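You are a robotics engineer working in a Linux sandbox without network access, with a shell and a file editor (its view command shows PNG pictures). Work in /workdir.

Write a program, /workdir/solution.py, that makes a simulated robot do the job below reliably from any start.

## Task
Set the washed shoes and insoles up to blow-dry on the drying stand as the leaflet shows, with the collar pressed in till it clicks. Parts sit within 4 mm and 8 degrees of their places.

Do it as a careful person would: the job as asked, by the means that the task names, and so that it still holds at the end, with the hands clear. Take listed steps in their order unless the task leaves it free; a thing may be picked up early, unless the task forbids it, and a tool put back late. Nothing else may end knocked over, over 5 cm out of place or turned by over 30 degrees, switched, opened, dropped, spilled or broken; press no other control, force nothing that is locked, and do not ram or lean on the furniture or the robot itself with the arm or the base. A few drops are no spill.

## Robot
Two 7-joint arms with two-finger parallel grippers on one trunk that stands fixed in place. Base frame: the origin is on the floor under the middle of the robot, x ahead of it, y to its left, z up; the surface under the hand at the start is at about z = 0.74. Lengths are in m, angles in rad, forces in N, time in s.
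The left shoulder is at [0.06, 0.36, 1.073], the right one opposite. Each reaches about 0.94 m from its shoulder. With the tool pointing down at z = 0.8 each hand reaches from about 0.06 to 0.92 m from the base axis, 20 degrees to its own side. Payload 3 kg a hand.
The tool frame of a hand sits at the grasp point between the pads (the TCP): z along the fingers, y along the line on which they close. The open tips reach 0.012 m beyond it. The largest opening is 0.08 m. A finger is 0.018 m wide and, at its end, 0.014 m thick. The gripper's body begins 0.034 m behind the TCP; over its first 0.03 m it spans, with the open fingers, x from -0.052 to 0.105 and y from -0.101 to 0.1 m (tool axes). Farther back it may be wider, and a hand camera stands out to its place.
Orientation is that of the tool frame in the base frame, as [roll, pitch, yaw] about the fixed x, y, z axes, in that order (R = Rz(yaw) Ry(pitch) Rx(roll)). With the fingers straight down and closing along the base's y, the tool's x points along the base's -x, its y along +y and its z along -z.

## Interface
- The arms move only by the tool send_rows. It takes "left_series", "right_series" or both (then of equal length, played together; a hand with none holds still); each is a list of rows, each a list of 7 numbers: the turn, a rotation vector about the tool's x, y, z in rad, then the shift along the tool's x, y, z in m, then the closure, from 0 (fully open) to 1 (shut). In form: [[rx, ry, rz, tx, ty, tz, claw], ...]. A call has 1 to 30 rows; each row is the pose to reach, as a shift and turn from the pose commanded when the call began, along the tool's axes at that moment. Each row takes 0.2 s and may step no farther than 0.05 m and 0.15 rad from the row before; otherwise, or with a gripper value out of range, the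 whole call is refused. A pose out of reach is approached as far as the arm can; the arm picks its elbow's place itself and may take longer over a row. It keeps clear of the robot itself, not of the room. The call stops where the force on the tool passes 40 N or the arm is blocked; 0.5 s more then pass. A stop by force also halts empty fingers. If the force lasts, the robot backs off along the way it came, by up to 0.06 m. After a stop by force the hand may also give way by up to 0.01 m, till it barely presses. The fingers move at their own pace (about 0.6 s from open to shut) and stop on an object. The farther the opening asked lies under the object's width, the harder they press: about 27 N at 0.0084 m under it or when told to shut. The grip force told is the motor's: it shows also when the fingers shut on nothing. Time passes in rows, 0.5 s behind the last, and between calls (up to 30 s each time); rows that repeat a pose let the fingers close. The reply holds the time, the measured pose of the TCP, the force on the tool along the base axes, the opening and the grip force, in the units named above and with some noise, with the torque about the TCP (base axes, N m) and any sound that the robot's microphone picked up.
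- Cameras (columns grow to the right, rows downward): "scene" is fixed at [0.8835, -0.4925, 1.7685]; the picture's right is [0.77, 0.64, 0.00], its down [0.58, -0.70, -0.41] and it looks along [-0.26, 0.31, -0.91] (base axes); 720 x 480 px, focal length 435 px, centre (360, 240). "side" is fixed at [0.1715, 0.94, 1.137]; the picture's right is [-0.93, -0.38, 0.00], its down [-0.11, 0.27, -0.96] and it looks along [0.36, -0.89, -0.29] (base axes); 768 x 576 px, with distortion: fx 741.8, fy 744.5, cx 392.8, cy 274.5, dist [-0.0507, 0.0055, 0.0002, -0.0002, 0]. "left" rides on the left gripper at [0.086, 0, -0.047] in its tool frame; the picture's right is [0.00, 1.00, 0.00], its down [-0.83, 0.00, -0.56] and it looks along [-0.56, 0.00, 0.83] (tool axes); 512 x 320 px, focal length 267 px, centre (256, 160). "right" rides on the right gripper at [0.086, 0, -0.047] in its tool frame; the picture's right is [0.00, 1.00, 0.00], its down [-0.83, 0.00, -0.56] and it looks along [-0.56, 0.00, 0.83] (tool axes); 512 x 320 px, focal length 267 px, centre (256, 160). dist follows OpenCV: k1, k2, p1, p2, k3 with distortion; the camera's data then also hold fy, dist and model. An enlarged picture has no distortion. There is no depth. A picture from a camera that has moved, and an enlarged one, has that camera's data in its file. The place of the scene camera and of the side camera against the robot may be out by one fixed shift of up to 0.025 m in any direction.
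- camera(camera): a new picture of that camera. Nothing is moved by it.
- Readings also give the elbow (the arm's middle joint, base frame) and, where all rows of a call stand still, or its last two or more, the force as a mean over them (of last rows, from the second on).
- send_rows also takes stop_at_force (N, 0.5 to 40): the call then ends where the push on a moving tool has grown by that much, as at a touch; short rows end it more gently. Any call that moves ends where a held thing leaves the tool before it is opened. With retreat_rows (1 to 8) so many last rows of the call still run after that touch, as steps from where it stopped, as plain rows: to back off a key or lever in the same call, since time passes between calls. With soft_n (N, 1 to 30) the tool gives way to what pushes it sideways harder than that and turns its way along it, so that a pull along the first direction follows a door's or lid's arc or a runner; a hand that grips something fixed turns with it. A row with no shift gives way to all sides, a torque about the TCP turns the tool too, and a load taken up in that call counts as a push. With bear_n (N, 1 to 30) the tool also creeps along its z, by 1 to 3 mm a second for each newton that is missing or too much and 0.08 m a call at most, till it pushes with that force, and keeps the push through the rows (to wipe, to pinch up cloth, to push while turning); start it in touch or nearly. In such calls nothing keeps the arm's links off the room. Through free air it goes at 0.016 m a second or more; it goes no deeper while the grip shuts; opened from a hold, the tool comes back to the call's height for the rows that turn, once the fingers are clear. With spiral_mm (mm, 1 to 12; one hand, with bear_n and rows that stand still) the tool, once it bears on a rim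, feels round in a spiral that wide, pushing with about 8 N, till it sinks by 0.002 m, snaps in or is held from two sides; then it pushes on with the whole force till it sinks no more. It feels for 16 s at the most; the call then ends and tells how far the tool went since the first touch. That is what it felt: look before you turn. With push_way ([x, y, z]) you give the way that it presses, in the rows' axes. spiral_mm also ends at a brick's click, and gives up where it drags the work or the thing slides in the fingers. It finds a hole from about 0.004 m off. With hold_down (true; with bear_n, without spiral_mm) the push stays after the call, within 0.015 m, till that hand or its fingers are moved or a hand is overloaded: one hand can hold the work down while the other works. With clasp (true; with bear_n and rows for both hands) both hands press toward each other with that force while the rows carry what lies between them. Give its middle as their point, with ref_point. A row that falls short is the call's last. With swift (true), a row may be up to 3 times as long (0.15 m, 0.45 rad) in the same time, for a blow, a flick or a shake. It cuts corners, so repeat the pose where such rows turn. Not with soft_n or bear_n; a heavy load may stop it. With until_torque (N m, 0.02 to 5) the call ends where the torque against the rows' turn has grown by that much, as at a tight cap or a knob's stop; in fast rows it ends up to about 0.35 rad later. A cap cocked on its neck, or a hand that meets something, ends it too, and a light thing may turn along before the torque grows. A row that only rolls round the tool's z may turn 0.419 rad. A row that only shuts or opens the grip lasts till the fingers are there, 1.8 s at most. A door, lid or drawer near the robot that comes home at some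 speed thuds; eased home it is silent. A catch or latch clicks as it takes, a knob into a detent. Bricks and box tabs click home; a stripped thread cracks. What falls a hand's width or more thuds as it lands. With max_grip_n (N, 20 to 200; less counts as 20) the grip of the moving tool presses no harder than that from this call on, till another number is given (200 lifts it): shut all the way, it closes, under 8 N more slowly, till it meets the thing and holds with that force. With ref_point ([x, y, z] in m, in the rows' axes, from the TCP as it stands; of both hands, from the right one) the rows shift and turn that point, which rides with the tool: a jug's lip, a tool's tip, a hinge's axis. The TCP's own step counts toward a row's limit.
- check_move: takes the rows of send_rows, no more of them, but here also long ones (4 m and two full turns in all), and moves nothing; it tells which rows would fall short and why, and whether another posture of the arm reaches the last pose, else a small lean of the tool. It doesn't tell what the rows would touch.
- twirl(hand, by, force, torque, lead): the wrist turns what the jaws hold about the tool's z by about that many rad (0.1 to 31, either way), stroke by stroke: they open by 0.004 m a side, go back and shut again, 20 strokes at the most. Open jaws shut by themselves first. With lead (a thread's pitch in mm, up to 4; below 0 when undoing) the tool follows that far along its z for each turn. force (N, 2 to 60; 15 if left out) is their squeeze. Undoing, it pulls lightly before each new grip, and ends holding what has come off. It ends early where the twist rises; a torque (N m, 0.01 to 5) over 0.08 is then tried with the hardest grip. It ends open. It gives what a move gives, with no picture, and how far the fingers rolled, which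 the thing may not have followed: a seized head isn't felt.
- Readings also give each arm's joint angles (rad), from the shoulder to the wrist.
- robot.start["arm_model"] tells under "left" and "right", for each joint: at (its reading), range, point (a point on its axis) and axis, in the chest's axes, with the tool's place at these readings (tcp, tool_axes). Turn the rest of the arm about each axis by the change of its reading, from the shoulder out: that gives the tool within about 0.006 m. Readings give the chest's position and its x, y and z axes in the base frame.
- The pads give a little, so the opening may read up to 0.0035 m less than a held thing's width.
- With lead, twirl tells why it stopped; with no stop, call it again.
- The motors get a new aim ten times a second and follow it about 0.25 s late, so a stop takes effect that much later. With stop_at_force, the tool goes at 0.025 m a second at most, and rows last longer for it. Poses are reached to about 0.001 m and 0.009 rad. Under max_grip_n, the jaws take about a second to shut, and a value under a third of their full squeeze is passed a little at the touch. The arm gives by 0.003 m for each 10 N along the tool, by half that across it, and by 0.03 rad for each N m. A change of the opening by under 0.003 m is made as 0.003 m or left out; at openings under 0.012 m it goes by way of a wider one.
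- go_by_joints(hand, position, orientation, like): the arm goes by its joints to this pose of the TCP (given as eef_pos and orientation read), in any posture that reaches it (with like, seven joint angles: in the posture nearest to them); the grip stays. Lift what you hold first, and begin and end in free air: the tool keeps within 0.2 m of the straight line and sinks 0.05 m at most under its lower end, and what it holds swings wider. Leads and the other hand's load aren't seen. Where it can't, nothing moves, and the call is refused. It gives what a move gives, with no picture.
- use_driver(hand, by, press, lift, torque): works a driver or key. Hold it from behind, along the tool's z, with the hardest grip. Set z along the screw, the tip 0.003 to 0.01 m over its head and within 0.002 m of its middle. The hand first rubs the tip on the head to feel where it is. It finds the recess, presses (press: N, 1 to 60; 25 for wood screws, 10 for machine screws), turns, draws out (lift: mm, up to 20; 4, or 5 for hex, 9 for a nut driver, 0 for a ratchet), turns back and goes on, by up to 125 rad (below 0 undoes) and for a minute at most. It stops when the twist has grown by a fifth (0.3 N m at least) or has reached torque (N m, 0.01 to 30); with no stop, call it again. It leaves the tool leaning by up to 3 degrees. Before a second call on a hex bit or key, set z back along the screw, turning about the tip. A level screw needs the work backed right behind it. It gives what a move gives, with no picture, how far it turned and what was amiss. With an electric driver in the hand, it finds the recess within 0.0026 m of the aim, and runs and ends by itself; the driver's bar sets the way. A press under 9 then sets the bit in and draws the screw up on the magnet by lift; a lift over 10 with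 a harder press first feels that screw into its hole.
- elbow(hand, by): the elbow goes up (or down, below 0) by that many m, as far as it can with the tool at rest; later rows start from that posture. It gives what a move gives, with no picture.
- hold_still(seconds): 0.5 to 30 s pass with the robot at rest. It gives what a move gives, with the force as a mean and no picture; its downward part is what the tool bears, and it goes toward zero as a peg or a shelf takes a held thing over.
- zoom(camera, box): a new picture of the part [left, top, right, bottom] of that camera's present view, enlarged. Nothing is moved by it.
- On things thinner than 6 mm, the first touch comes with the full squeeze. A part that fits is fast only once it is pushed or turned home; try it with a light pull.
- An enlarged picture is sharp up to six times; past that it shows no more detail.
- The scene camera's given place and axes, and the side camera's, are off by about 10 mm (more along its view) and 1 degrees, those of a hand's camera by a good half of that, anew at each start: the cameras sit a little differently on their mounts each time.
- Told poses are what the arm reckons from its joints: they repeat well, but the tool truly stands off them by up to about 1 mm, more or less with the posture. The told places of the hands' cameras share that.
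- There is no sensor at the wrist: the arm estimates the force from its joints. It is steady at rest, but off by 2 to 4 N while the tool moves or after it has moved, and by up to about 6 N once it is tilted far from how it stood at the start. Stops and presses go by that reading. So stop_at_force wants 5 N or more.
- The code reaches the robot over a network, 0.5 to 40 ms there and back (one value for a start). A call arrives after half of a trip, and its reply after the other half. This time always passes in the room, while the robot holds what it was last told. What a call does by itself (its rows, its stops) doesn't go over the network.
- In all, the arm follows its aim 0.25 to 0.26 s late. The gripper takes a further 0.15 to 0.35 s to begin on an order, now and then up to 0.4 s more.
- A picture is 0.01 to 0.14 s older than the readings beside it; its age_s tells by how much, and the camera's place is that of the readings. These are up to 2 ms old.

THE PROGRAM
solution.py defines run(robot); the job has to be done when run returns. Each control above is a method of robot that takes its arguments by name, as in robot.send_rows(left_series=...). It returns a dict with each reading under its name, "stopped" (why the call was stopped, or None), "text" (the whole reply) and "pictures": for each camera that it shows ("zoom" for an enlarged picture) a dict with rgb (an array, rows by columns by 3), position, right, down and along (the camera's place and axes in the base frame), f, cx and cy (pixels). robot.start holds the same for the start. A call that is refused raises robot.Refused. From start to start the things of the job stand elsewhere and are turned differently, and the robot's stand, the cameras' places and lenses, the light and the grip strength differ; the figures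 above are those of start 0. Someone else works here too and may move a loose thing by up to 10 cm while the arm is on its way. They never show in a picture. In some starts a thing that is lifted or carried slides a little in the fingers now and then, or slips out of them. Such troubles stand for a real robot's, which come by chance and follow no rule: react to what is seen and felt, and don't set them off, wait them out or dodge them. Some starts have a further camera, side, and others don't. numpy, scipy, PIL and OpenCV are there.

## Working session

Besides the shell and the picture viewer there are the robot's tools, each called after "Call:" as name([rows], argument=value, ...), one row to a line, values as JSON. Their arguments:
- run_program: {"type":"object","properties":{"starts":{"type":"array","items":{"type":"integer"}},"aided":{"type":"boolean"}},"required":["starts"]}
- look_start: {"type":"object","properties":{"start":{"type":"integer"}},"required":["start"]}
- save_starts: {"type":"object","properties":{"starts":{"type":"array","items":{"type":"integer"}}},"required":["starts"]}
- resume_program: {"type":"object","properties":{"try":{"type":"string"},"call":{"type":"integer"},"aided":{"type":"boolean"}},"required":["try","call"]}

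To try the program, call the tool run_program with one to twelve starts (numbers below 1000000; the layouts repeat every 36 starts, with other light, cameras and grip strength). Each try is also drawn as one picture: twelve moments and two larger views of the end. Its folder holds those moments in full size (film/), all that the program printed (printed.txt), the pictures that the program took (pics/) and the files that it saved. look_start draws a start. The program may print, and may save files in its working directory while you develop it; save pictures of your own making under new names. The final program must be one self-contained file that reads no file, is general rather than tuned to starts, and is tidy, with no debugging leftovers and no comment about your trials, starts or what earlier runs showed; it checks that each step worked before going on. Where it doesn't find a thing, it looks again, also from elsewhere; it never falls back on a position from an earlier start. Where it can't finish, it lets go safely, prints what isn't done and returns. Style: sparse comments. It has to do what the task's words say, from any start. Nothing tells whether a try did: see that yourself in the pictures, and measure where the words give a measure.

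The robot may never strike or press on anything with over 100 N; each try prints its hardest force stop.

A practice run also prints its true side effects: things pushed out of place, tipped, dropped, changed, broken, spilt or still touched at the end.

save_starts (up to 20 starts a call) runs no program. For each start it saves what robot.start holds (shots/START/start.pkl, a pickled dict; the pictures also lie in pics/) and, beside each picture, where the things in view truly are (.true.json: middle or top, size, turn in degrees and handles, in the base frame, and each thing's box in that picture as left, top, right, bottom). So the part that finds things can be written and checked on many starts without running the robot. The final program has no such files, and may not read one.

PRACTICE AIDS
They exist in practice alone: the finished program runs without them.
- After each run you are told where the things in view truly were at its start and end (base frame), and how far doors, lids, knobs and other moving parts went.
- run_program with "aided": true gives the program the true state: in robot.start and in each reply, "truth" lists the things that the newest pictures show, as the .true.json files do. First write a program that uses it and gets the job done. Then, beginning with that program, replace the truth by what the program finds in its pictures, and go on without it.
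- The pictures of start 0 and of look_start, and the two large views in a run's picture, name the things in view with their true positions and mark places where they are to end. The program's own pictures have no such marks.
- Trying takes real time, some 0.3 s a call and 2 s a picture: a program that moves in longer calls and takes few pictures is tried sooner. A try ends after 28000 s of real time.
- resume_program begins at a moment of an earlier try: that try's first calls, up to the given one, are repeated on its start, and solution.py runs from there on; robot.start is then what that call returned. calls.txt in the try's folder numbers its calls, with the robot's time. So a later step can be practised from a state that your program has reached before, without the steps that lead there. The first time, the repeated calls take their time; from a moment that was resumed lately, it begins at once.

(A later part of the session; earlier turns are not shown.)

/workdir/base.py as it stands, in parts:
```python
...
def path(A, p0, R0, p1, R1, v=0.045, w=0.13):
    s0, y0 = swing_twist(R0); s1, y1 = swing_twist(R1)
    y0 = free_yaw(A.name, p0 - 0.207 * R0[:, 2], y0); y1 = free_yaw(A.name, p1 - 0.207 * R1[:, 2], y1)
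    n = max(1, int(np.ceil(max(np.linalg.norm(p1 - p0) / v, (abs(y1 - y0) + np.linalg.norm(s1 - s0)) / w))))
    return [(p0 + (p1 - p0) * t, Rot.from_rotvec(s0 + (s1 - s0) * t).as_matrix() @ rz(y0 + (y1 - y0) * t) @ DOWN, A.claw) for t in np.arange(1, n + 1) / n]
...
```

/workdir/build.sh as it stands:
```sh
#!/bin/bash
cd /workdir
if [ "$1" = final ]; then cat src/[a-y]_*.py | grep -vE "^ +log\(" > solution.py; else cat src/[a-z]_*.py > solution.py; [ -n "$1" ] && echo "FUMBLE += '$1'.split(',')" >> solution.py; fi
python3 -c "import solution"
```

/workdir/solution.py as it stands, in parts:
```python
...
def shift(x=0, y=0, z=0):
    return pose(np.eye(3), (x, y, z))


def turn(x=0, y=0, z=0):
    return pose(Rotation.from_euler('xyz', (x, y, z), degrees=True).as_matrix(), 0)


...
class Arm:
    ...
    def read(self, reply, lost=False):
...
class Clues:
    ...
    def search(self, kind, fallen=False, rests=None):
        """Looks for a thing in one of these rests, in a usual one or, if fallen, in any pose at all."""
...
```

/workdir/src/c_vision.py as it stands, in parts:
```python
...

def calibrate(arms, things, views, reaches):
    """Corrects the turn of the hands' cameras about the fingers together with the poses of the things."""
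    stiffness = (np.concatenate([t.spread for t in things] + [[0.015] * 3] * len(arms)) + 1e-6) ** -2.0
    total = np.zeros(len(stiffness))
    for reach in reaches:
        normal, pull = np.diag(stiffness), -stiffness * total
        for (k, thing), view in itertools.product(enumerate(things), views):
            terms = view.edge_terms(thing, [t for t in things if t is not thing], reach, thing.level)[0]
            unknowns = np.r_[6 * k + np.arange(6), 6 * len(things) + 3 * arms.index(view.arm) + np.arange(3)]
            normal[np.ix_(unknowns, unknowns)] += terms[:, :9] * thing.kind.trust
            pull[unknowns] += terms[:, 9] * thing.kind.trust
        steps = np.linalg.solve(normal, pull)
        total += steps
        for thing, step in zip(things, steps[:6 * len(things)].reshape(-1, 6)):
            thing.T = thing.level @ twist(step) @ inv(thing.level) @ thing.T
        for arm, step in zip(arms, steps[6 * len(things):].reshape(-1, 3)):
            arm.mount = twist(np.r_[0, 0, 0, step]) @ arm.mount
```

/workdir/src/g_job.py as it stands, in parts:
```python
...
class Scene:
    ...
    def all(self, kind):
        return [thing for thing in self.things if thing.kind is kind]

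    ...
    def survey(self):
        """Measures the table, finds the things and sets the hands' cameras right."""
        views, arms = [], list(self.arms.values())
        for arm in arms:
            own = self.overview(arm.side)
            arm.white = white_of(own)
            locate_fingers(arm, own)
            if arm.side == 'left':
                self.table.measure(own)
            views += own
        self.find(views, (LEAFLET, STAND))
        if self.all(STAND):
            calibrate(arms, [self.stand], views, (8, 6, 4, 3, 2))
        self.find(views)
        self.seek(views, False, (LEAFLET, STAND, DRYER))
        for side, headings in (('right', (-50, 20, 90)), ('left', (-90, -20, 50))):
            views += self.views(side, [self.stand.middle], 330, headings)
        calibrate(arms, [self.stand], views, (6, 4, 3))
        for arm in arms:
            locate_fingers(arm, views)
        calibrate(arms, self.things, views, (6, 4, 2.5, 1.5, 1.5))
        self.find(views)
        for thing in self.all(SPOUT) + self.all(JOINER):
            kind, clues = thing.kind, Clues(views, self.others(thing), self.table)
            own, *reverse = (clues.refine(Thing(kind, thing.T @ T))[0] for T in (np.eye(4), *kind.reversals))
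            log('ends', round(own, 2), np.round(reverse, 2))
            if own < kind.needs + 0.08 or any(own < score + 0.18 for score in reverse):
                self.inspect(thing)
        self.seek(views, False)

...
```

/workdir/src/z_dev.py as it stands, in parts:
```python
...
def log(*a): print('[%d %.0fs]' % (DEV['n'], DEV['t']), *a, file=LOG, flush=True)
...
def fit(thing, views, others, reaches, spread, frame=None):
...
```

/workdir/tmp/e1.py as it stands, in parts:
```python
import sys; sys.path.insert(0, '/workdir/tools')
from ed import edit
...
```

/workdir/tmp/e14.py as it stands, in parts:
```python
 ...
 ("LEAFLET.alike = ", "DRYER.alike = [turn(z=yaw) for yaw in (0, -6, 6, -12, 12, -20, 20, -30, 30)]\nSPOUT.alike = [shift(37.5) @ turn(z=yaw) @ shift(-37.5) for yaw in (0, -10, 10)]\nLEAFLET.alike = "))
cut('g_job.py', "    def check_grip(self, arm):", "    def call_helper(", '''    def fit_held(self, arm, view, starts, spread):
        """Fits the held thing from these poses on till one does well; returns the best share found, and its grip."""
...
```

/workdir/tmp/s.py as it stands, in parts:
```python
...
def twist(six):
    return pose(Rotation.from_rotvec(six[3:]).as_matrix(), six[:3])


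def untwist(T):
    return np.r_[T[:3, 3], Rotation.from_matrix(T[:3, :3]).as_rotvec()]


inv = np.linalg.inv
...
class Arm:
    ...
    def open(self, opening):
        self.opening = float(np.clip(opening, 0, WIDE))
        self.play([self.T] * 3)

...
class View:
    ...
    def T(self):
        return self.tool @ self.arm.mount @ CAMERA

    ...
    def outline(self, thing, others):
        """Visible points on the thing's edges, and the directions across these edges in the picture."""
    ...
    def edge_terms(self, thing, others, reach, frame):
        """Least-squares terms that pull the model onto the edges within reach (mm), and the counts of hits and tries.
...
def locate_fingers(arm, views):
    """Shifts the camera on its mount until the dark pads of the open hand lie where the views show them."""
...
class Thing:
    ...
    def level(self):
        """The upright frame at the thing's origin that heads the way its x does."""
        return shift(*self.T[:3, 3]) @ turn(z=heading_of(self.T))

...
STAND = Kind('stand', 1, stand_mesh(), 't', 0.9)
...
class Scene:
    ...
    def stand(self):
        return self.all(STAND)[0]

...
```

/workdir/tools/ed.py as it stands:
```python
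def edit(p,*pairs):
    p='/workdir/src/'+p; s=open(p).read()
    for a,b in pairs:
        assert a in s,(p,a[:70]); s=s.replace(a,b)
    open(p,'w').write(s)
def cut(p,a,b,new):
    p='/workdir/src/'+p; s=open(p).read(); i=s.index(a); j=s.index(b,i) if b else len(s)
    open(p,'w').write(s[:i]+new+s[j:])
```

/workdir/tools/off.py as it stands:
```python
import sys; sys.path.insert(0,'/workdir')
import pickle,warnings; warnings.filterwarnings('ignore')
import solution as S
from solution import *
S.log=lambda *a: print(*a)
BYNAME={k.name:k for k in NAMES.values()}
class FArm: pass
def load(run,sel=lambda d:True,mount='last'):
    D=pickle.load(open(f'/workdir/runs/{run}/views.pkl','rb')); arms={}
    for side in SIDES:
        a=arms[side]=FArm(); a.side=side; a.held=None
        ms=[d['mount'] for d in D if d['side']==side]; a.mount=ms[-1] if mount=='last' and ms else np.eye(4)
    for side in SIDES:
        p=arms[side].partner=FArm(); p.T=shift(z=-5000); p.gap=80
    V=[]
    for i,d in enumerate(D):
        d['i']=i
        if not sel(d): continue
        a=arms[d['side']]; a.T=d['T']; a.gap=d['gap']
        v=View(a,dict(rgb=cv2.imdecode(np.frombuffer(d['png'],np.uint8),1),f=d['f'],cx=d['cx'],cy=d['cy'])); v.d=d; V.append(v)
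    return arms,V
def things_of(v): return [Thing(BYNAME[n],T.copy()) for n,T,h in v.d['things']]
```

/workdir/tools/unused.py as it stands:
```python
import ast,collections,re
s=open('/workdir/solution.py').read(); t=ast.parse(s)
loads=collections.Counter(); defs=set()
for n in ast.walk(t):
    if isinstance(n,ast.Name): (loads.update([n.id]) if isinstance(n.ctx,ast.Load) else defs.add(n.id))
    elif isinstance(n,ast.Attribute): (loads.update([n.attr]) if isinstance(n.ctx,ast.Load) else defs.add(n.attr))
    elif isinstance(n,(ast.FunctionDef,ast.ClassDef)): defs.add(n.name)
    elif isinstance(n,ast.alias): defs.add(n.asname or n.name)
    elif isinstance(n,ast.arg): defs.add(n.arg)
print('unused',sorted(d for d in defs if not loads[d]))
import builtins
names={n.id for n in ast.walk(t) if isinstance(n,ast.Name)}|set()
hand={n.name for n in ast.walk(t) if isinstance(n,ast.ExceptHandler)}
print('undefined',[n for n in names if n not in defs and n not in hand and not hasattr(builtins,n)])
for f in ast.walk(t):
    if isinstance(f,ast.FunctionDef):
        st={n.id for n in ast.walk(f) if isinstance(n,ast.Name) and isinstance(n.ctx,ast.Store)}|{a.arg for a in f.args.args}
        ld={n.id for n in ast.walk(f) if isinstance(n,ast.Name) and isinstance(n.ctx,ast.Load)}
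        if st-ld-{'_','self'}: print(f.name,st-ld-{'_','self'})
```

```bash
cd /workdir && cat > tmp/c6.py <<'E'
import sys; sys.path.insert(0,'/workdir/tools')
from off import *
np.set_printoptions(precision=2,suppress=True,linewidth=170)
run=sys.argv[1]
arms,V=load(run)
print([(v.d['i'],v.d['n'],v.d['side'][0]) for v in V[:24]])
print([t for t in V[0].d['truth'] if 'stand' in t['name']] if V[0].d['truth'] else None)
late=[v for v in V if v.d['n']>=61][0]
things=things_of(late); stand=[t for t in things if t.kind is STAND][0]
print('stand',stand.T[:3,3])
sv=[v for v in V if v.d['n']<=61]
for v in sv:
    print(v.d['i'],v.d['side'],np.round(v.T[:3,3]), 'q %.2f'%fit(stand,[v],[t for t in things if t is not stand],(1.5,),np.zeros(6)), len(v.outline(stand,[])[0]))
def cal(arms, things, views, reaches, sh):
    stiffness = (np.concatenate([t.spread for t in things] + [[sh]*3+[0.015] * 3] * len(arms)) + 1e-6) ** -2.0
    total = np.zeros(len(stiffness))
    for reach in reaches:
        normal, pull = np.diag(stiffness), -stiffness * total
        for (k, thing), view in itertools.product(enumerate(things), views):
            others=[t for t in things if t is not thing]
            terms = view.edge_terms(thing, others, reach, thing.level)[0]
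            J=np.zeros((9,12)); J[:6,:6]=np.eye(6); J[6:,9:]=np.eye(3); J[:3,6:9]=-thing.level[:3,:3].T@view.tool[:3,:3]
            unknowns = np.r_[6 * k + np.arange(6), 6 * len(things) + 6 * arms.index(view.arm) + np.arange(6)]
            normal[np.ix_(unknowns, unknowns)] += J.T@terms[:, :9]@J * thing.kind.trust
            pull[unknowns] += J.T@terms[:, 9] * thing.kind.trust
        steps = np.linalg.solve(normal, pull)
        total += steps
        for thing, step in zip(things, steps[:6 * len(things)].reshape(-1, 6)):
            thing.T = thing.level @ twist(step) @ inv(thing.level) @ thing.T
        for arm, step in zip(arms, steps[6 * len(things):].reshape(-1, 6)):
            arm.mount = twist(step) @ arm.mount
    print('sigma',np.sqrt(np.diag(np.linalg.inv(normal)))[-12:].reshape(2,6)*[1,1,1,57,57,57])
A=list(arms.values())
def show(): print({a.side: np.r_[a.mount[:3, 3], np.degrees(untwist(a.mount)[3:])] for a in A}, stand.T[:3,3])
show()
cal(A,things,sv,(6,6,4,4,2.5,1.5,1.5),5); show()
for v in sv:
    print(v.d['i'],v.d['side'], 'q %.2f'%fit(stand,[v],[t for t in things if t is not stand],(1.5,),np.zeros(6)))
for a in A: locate_fingers(a,sv)
show()
E
./py tmp/c6.py 103_start369
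```

```text
[(0, 10, 'l'), (1, 13, 'l'), (2, 15, 'l'), (3, 19, 'l'), (4, 25, 'r'), (5, 28, 'r'), (6, 32, 'r'), (7, 36, 'r'), (8, 41, 'r'), (9, 44, 'r'), (10, 48, 'r'), (11, 55, 'l'), (12, 58, 'l'), (13, 61, 'l'), (14, 68, 'l'), (15, 70, 'l'), (16, 73, 'l'), (17, 80, 'r'), (18, 84, 'r'), (19, 88, 'r'), (20, 95, 'l'), (21, 97, 'l'), (22, 104, 'l'), (23, 108, 'l')]
[{'name': 'drying stand', 'centre': [0.623, 0.01, 0.761], 'size': [0.34, 0.23, 0.042], 'yaw': -90.0, 'tilt': 0, 'foot_top_z': [0.74, 0.782]}]
stand [622.92  11.71   0.  ]
0 left [356. 338. 356.] q 0.86 1089
1 left [705. 337. 355.] q 0.73 1096
2 left [618. 523. 357.] q 0.88 502
3 left [306. 571. 356.] q 0.89 695
4 right [ 356. -331.  345.] q 0.52 1030
5 right [ 705. -330.  346.] q 0.56 1087
6 right [ 622. -517.  346.] q 0.32 288
7 right [ 671. -514.  345.] q 0.51 498
8 right [498. 134. 283.] q 0.58 1058
9 right [367. -60. 190.] q 0.46 1024
10 right [ 624. -255.  189.] q 0.44 983
11 left [627. 289. 196.] q 0.71 1093
12 left [356.  87. 197.] q 0.71 1022
13 left [ 492. -113.  294.] q 0.73 1058
{'left': array([-3.5 ,  4.3 ,  0.12,  0.43, -0.25, -0.04]), 'right': array([-10.29,  -1.9 ,  10.8 ,   0.59,  -0.44,  -0.1 ])} [622.92  11.71   0.  ]
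sigma [[0.09 0.11 0.11 0.01 0.02 0.01]
 [0.09 0.12 0.09 0.02 0.02 0.01]]
{'left': array([-3.81,  5.54,  0.38,  0.55, -0.26,  0.06]), 'right': array([-11.04,  -2.32,   9.97,   1.01,  -0.5 ,   0.32])} [623.44  11.48   0.  ]
0 left q 0.89
1 left q 0.79
2 left q 0.91
3 left q 0.90
4 right q 0.82
5 right q 0.85
6 right q 0.81
7 right q 0.84
8 right q 0.92
9 right q 0.76
10 right q 0.83
11 left q 0.81
12 left q 0.87
13 left q 0.91
{'left': array([-3.51,  4.34, -0.02,  0.55, -0.26,  0.06]), 'right': array([-10.24,  -1.82,  10.67,   1.01,  -0.5 ,   0.32])} [623.44  11.48   0.  ]
```

```bash
cd /workdir && cat > tmp/c7.py <<'E'
import sys; sys.path.insert(0,'/workdir/tools')
from off import *
import time
np.set_printoptions(precision=2,suppress=True,linewidth=170)
S.log=lambda *a: None
cal=S._cal
for run in sys.argv[1:]:
    import re
    L=[l for l in open(f'/workdir/runs/{run}/log.txt') if 'mounts' in l]
    n=int(re.match(r'\[(\d+)',L[2]).group(1))
    arms,V=load(run,lambda d:d['n']<=n+14)
    sv=[v for v in V if v.d['n']<=n]; late=[v for v in V if v.d['n']>n][0]
    things=things_of(late); stand=[t for t in things if t.kind is STAND][0]
    rest=[t for t in things if t is not stand]
    A=list(arms.values())
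    def rot(): return np.concatenate([np.degrees(untwist(a.mount)[3:]) for a in A])
    def qs(): return np.array([np.mean([fit(stand,[v],rest,(1.5,),np.zeros(6)) for v in sv if v.arm is a]) for a in A])
    r0,q0=rot(),qs()
    t=time.process_time()
    hist=[]
    for k in range(3):
        cal(A,things,sv,(6,4,2.5,1.5,1.5)); hist.append(abs(rot()-r0).max())
    print(run,'q',q0,'->',qs(),'drot',rot()-r0,np.array(hist),'cpu %.1f'%(time.process_time()-t),flush=True)
E
(./py tmp/c7.py 103_start369 103_start356 103_start366 103_start371 $(cd runs; ls -d 090_*) > tmp/c7a.txt 2>&1 &  ./py tmp/c7.py $(cd runs; ls -d 091_*) > tmp/c7b.txt 2>&1; wait); cat tmp/c7a.txt tmp/c7b.txt
```

```text
103_start369 q [0.86 0.47] -> [0.86 0.82] drot [-0.02  0.03 -0.01  0.51 -0.25  0.5 ] [0.37 0.5  0.51] cpu 11.6
103_start356 q [0.86 0.87] -> [0.85 0.86] drot [ 0.    0.01 -0.01  0.    0.   -0.  ] [0.01 0.01 0.01] cpu 13.1
103_start366 q [0.84 0.59] -> [0.89 0.72] drot [ 0.04  0.02 -0.01  0.03  0.11  0.11] [0.11 0.11 0.11] cpu 9.1
103_start371 q [0.79 0.62] -> [0.79 0.61] drot [-0.01  0.01  0.02 -0.02 -0.01  0.02] [0.02 0.02 0.02] cpu 10.7
090_start330 q [0.86 0.77] -> [0.86 0.77] drot [ 0.  0. -0. -0.  0.  0.] [0. 0. 0.] cpu 10.5
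090_start331 q [0.8  0.84] -> [0.8  0.84] drot [ 0.    0.01 -0.01  0.    0.   -0.  ] [0.01 0.01 0.01] cpu 9.8
090_start332 q [0.88 0.63] -> [0.88 0.63] drot [-0.01  0.01  0.   -0.    0.    0.  ] [0.01 0.01 0.01] cpu 9.2
090_start333 q [0.86 0.87] -> [0.87 0.87] drot [-0. -0.  0.  0.  0. -0.] [0. 0. 0.] cpu 11.5
090_start334 q [0.86 0.81] -> [0.86 0.82] drot [ 0. -0.  0. -0.  0.  0.] [0. 0. 0.] cpu 10.3
090_start335 q [0.85 0.64] -> [0.85 0.63] drot [-0.01 -0.   -0.    0.    0.    0.01] [0.01 0.01 0.01] cpu 8.9
090_start336 q [0.84 0.86] -> [0.84 0.87] drot [-0.  0.  0.  0.  0. -0.] [0. 0. 0.] cpu 13.8
090_start337 q [0.84 0.62] -> [0.83 0.65] drot [-0.02  0.   -0.02  0.   -0.01 -0.  ] [0.02 0.02 0.02] cpu 10.8
090_start338 q [0.79 0.89] -> [0.79 0.88] drot [-0.01  0.    0.01  0.    0.    0.  ] [0.01 0.01 0.01] cpu 7.9
090_start339 q [0.8  0.87] -> [0.81 0.87] drot [-0.    0.01  0.01 -0.   -0.    0.  ] [0.01 0.01 0.01] cpu 7.5
090_start340 q [0.84 0.85] -> [0.87 0.84] drot [-0.02 -0.07  0.05  0.    0.   -0.  ] [0.06 0.07 0.07] cpu 6.9
090_start341 q [0.9  0.86] -> [0.9  0.86] drot [-0.  0. -0.  0. -0.  0.] [0. 0. 0.] cpu 7.3
091_start342 q [0.88 0.84] -> [0.88 0.84] drot [-0.  0.  0.  0.  0.  0.] [0. 0. 0.] cpu 10.7
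091_start343 q [0.85 0.83] -> [0.85 0.83] drot [ 0.  0. -0.  0.  0.  0.] [0. 0. 0.] cpu 13.1
091_start344 q [0.88 0.79] -> [0.88 0.84] drot [ 0.03  0.02  0.01  0.03 -0.01  0.25] [0.24 0.26 0.25] cpu 9.2
091_start345 q [0.87 0.85] -> [0.86 0.85] drot [-0. -0. -0. -0.  0. -0.] [0. 0. 0.] cpu 9.1
091_start346 q [0.87 0.87] -> [0.88 0.87] drot [ 0.  0. -0.  0.  0.  0.] [0. 0. 0.] cpu 11.4
091_start347 q [0.86 0.64] -> [0.86 0.64] drot [ 0.  0. -0. -0.  0.  0.] [0. 0. 0.] cpu 9.1
091_start348 q [0.89 0.89] -> [0.89 0.89] drot [ 0.  0. -0.  0.  0.  0.] [0. 0. 0.] cpu 8.7
091_start349 q [0.88 0.8 ] -> [0.88 0.8 ] drot [ 0.  0. -0.  0.  0.  0.] [0. 0. 0.] cpu 10.6
091_start350 q [0.87 0.63] -> [0.87 0.63] drot [-0.    0.01 -0.   -0.    0.01  0.  ] [0.   0.01 0.01] cpu 10.3
091_start351 q [0.89 0.67] -> [0.88 0.67] drot [ 0.  0. -0. -0. -0. -0.] [0. 0. 0.] cpu 9.5
091_start352 q [0.85 0.62] -> [0.85 0.62] drot [-0. -0.  0.  0. -0.  0.] [0. 0. 0.] cpu 12.0
091_start353 q [0.87 0.87] -> [0.87 0.87] drot [ 0. -0. -0.  0. -0. -0.] [0. 0. 0.] cpu 13.1
```

```bash
cd /workdir && cat > tmp/e1.py <<'E'
import sys; sys.path.insert(0,'/workdir/tools')
from ed import edit
edit('g_job.py',
("""        if self.all(STAND):
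            calibrate(arms, [self.stand], views, (8, 6, 4, 3, 2))
""","""        if self.all(STAND):
            calibrate(arms, [self.stand], views, (8, 6, 4, 3, 2))
"""))
s=open('/workdir/src/c_vision.py').read()
i=s.index('def calibrate(')
s=s[:i]+'''def calibrate(arms, things, views, reaches):
    """Corrects the turn of the hands' cameras about the fingers together with the poses of the things.

    The series of reaches is repeated till the cameras' turns have settled.
    """
    stiffness = (np.concatenate([t.spread for t in things] + [[0.015] * 3] * len(arms)) + 1e-6) ** -2.0
    total, cut = np.zeros(len(stiffness)), 6 * len(things)
    for _ in range(5):
        before = total.copy()
        for reach in reaches:
            normal, pull = np.diag(stiffness), -stiffness * total
            for (k, thing), view in itertools.product(enumerate(things), views):
                terms = view.edge_terms(thing, [t for t in things if t is not thing], reach, thing.level)[0]
                unknowns = np.r_[6 * k + np.arange(6), cut + 3 * arms.index(view.arm) + np.arange(3)]
                normal[np.ix_(unknowns, unknowns)] += terms[:, :9] * thing.kind.trust
                pull[unknowns] += terms[:, 9] * thing.kind.trust
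            steps = np.linalg.solve(normal, pull)
            total += steps
            for thing, step in zip(things, steps[:cut].reshape(-1, 6)):
                thing.T = thing.level @ twist(step) @ inv(thing.level) @ thing.T
            for arm, step in zip(arms, steps[cut:].reshape(-1, 3)):
                arm.mount = twist(np.r_[0, 0, 0, step]) @ arm.mount
        if abs(total - before)[cut:].max() < 0.001:
            break
'''
open('/workdir/src/c_vision.py','w').write(s)
E
tail -5 src/c_vision.py; cp solution.py tmp/old_dev.py; ./py tmp/e1.py; ./build.sh; cat > tmp/c8.py <<'E'
import sys; sys.path.insert(0,'/workdir/tools')
from off import *
import time,re
np.set_printoptions(precision=2,suppress=True,linewidth=190)
S.log=lambda *a: None
new=S._cal
src=open('/workdir/bak/src23/c_vision.py').read(); ns=dict(vars(S)); exec(src[src.index('def calibrate('):],ns); old=ns['calibrate']
for run in sys.argv[1:]:
    T=open(f'/workdir/runs/{run}/log.txt').read().split('\n')
    L=[l for l in T if 'mounts' in l]
    n0=int(re.match(r'\[(\d+)',L[0]).group(1)); n=int(re.match(r'\[(\d+)',L[2]).group(1))
    st=[float(x) for x in re.search(r'\[([^\[\]]*)\]$',[l for l in T if 'find stand' in l][0]).group(1).split()]
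    arms,V=load(run,lambda d:d['n']<=n+14)
    sv=[v for v in V if v.d['n']<=n]; late=[v for v in V if v.d['n']>n][0]; ov=[v for v in V if v.d['n']<=n0]
    A=list(arms.values())
    def rot(): return np.concatenate([np.degrees(untwist(a.mount)[3:]) for a in A])
    r0=rot(); out=[]
    m0=[]
    for a in A:
        a.mount=np.eye(4); locate_fingers(a,ov); m0.append(a.mount)
    for cal in (old,new):
        for a,m in zip(A,m0): a.mount=m
        things=things_of(late); stand=[t for t in things if t.kind is STAND][0]
        stand.T=shift(*st[:3])@turn(z=st[5])
        cal(A,[stand],ov,(8,6,4,3,2)); r1=rot()
        cal(A,[stand],sv,(6,4,3)); r2=rot()
        if cal is new:
            t=time.process_time()
            for a in A: locate_fingers(a,sv)
            cal(A,things,sv,(6,4,2.5,1.5,1.5)); t=time.process_time()-t
        out.append((r1,r2))
    r=rot()
    print(run,'stage errs old %.2f %.2f new %.2f %.2f'%tuple(abs(x-r).max() for o in out for x in o),'final-was',r-r0,'cpu %.1f'%t,flush=True)
E
(./py tmp/c8.py 103_start369 103_start356 103_start366 103_start371 $(cd runs; ls -d 090_*) > tmp/c7a.txt 2>&1 &  ./py tmp/c8.py $(cd runs; ls -d 091_* 101_*) > tmp/c7b.txt 2>&1; wait); cat tmp/c7a.txt tmp/c7b.txt
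```

```text
        total += steps
        for thing, step in zip(things, steps[:6 * len(things)].reshape(-1, 6)):
            thing.T = thing.level @ twist(step) @ inv(thing.level) @ thing.T
        for arm, step in zip(arms, steps[6 * len(things):].reshape(-1, 3)):
            arm.mount = twist(np.r_[0, 0, 0, step]) @ arm.mount
103_start369 stage errs old 0.95 0.72 new 0.30 0.11 final-was [-0.02  0.05 -0.02  0.55 -0.23  0.51] cpu 6.8
103_start356 stage errs old 0.49 0.18 new 0.07 0.08 final-was [-0.01  0.03 -0.01  0.    0.   -0.  ] cpu 8.0
103_start366 stage errs old 0.96 0.73 new 0.89 0.04 final-was [ 0.04  0.02 -0.01  0.06  0.14  0.11] cpu 3.7
103_start371 stage errs old 0.51 0.21 new 0.20 0.08 final-was [-0.01  0.01  0.02 -0.02 -0.01  0.02] cpu 6.1
090_start330 stage errs old 0.19 0.06 new 0.12 0.04 final-was [ 0.  0. -0. -0.  0.  0.] cpu 3.2
090_start331 stage errs old 0.13 0.09 new 0.13 0.10 final-was [ 0.    0.01 -0.01  0.    0.   -0.  ] cpu 6.7
090_start332 stage errs old 0.24 0.13 new 0.22 0.14 final-was [ 0.    0.01  0.01 -0.    0.    0.  ] cpu 6.5
090_start333 stage errs old 0.19 0.08 new 0.15 0.08 final-was [-0. -0.  0.  0.  0. -0.] cpu 6.2
090_start334 stage errs old 0.33 0.17 new 0.15 0.12 final-was [-0.   -0.   -0.   -0.    0.01  0.  ] cpu 6.9
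090_start335 stage errs old 0.28 0.11 new 0.10 0.08 final-was [-0.01 -0.   -0.    0.    0.    0.01] cpu 6.4
090_start336 stage errs old 0.19 0.04 new 0.17 0.05 final-was [ 0.   -0.01 -0.   -0.   -0.01 -0.  ] cpu 3.6
090_start337 stage errs old 0.21 0.16 new 0.21 0.14 final-was [-0.02  0.   -0.02  0.01 -0.01 -0.  ] cpu 6.4
090_start338 stage errs old 0.12 0.07 new 0.12 0.09 final-was [-0.02  0.01  0.    0.    0.    0.  ] cpu 7.8
090_start339 stage errs old 0.14 0.12 new 0.13 0.11 final-was [-0.01  0.01 -0.   -0.   -0.    0.  ] cpu 6.4
090_start340 stage errs old 0.62 0.45 new 0.11 0.09 final-was [-0.02 -0.07  0.05  0.    0.   -0.  ] cpu 7.5
090_start341 stage errs old 0.29 0.10 new 0.11 0.04 final-was [-0.   -0.01 -0.    0.    0.    0.  ] cpu 3.9
091_start342 stage errs old 0.03 0.07 new 0.05 0.09 final-was [-0.  0.  0.  0.  0.  0.] cpu 5.9
091_start343 stage errs old 0.25 0.06 new 0.10 0.04 final-was [ 0.  0.  0. -0.  0. -0.] cpu 4.7
091_start344 stage errs old 0.73 0.82 new 0.06 0.07 final-was [ 0.05  0.02 -0.    0.06 -0.07  0.27] cpu 7.7
091_start345 stage errs old 0.43 0.17 new 0.09 0.09 final-was [-0.    0.   -0.   -0.01 -0.01 -0.01] cpu 6.4
091_start346 stage errs old 0.10 0.04 new 0.12 0.04 final-was [-0.  0. -0.  0.  0.  0.] cpu 3.1
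091_start347 stage errs old 0.16 0.05 new 0.12 0.05 final-was [ 0. -0. -0. -0.  0.  0.] cpu 3.2
091_start348 stage errs old 0.05 0.04 new 0.06 0.04 final-was [-0. -0.  0. -0.  0.  0.] cpu 4.2
091_start349 stage errs old 0.07 0.05 new 0.08 0.05 final-was [ 0.  0. -0. -0. -0.  0.] cpu 3.2
091_start350 stage errs old 0.07 0.05 new 0.07 0.05 final-was [-0.  0. -0. -0. -0. -0.] cpu 3.9
091_start351 stage errs old 0.06 0.04 new 0.11 0.05 final-was [ 0.  0. -0. -0.  0. -0.] cpu 4.0
091_start352 stage errs old 0.13 0.07 new 0.10 0.06 final-was [ 0.01 -0.    0.01  0.   -0.    0.  ] cpu 3.4
091_start353 stage errs old 0.08 0.04 new 0.07 0.04 final-was [-0. -0.  0.  0.  0.  0.] cpu 4.4
101_start332 stage errs old 0.18 0.08 new 0.18 0.07 final-was [ 0.   -0.    0.    0.    0.01  0.  ] cpu 6.8
101_start334 stage errs old 0.32 0.16 new 0.16 0.12 final-was [-0.01 -0.   -0.   -0.    0.    0.01] cpu 5.7
101_start335 stage errs old 0.38 0.10 new 0.11 0.08 final-was [-0.01  0.    0.    0.02  0.01 -0.01] cpu 7.1
101_start341 stage errs old 0.34 0.17 new 0.05 0.04 final-was [ 0.    0.01  0.01 -0.   -0.    0.  ] cpu 4.1
101_start343 stage errs old 0.21 0.09 new 0.07 0.04 final-was [ 0.    0.   -0.01 -0.01  0.   -0.01] cpu 3.2
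101_start344 stage errs old 0.84 0.86 new 0.05 0.06 final-was [ 0.05  0.02 -0.02  0.03 -0.08  0.3 ] cpu 8.3
101_start353 stage errs old 0.06 0.04 new 0.08 0.05 final-was [-0.01 -0.01  0.    0.    0.01 -0.  ] cpu 3.6
101_start360 stage errs old 0.19 0.08 new 0.08 0.04 final-was [-0.  0. -0. -0.  0. -0.] cpu 3.2
```

```bash
cd /workdir && rm -rf bak/src24 && cp -r src bak/src24 && ./build.sh final && cp solution.py bak/final_src24.py && python3 tools/unused.py; awk 'length>120' solution.py; diff bak/final_src23.py solution.py; grep -n "log(\|DEV\|truth\|open(" solution.py | head
```

```text
unused ['_', 'run']
undefined []
673c673,676
<     """Corrects the turn of the hands' cameras about the fingers together with the poses of the things."""
---
>     """Corrects the turn of the hands' cameras about the fingers together with the poses of the things.
> 
>     The series of reaches is repeated till the cameras' turns have settled.
>     """
675,688c678,695
<     total = np.zeros(len(stiffness))
<     for reach in reaches:
<         normal, pull = np.diag(stiffness), -stiffness * total
<         for (k, thing), view in itertools.product(enumerate(things), views):
<             terms = view.edge_terms(thing, [t for t in things if t is not thing], reach, thing.level)[0]
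<             unknowns = np.r_[6 * k + np.arange(6), 6 * len(things) + 3 * arms.index(view.arm) + np.arange(3)]
<             normal[np.ix_(unknowns, unknowns)] += terms[:, :9] * thing.kind.trust
<             pull[unknowns] += terms[:, 9] * thing.kind.trust
<         steps = np.linalg.solve(normal, pull)
<         total += steps
<         for thing, step in zip(things, steps[:6 * len(things)].reshape(-1, 6)):
<             thing.T = thing.level @ twist(step) @ inv(thing.level) @ thing.T
<         for arm, step in zip(arms, steps[6 * len(things):].reshape(-1, 3)):
<             arm.mount = twist(np.r_[0, 0, 0, step]) @ arm.mount
---
>     total, cut = np.zeros(len(stiffness)), 6 * len(things)
>     for _ in range(5):
>         before = total.copy()
>         for reach in reaches:
>             normal, pull = np.diag(stiffness), -stiffness * total
>             for (k, thing), view in itertools.product(enumerate(things), views):
>                 terms = view.edge_terms(thing, [t for t in things if t is not thing], reach, thing.level)[0]
>                 unknowns = np.r_[6 * k + np.arange(6), cut + 3 * arms.index(view.arm) + np.arange(3)]
>                 normal[np.ix_(unknowns, unknowns)] += terms[:, :9] * thing.kind.trust
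>                 pull[unknowns] += terms[:, 9] * thing.kind.trust
>             steps = np.linalg.solve(normal, pull)
>             total += steps
>             for thing, step in zip(things, steps[:cut].reshape(-1, 6)):
>                 thing.T = thing.level @ twist(step) @ inv(thing.level) @ thing.T
>             for arm, step in zip(arms, steps[cut:].reshape(-1, 3)):
>                 arm.mount = twist(np.r_[0, 0, 0, step]) @ arm.mount
>         if abs(total - before)[cut:].max() < 0.001:
>             break
468:    def open(self, opening):
887:    logs = np.log(np.vstack([view.rgb[::4, ::4].reshape(-1, 3) for view in views]) + 4.0)
894:        r, g, b = (np.log(cv2.GaussianBlur(view.rgb.astype(np.float32), (0, 0), 0.8) + 4)
947:        light = 2 * np.log(sample(view.smooth, rings).mean(2))
1900:        arm.open(0)
1925:            arm.open(min(opening, step))
2082:        arm.open(0)
2087:            arm.open(opening)
2165:        giver.open(giver.grasp.opening)
2379:        arm.open(arm.gap + 14)
```

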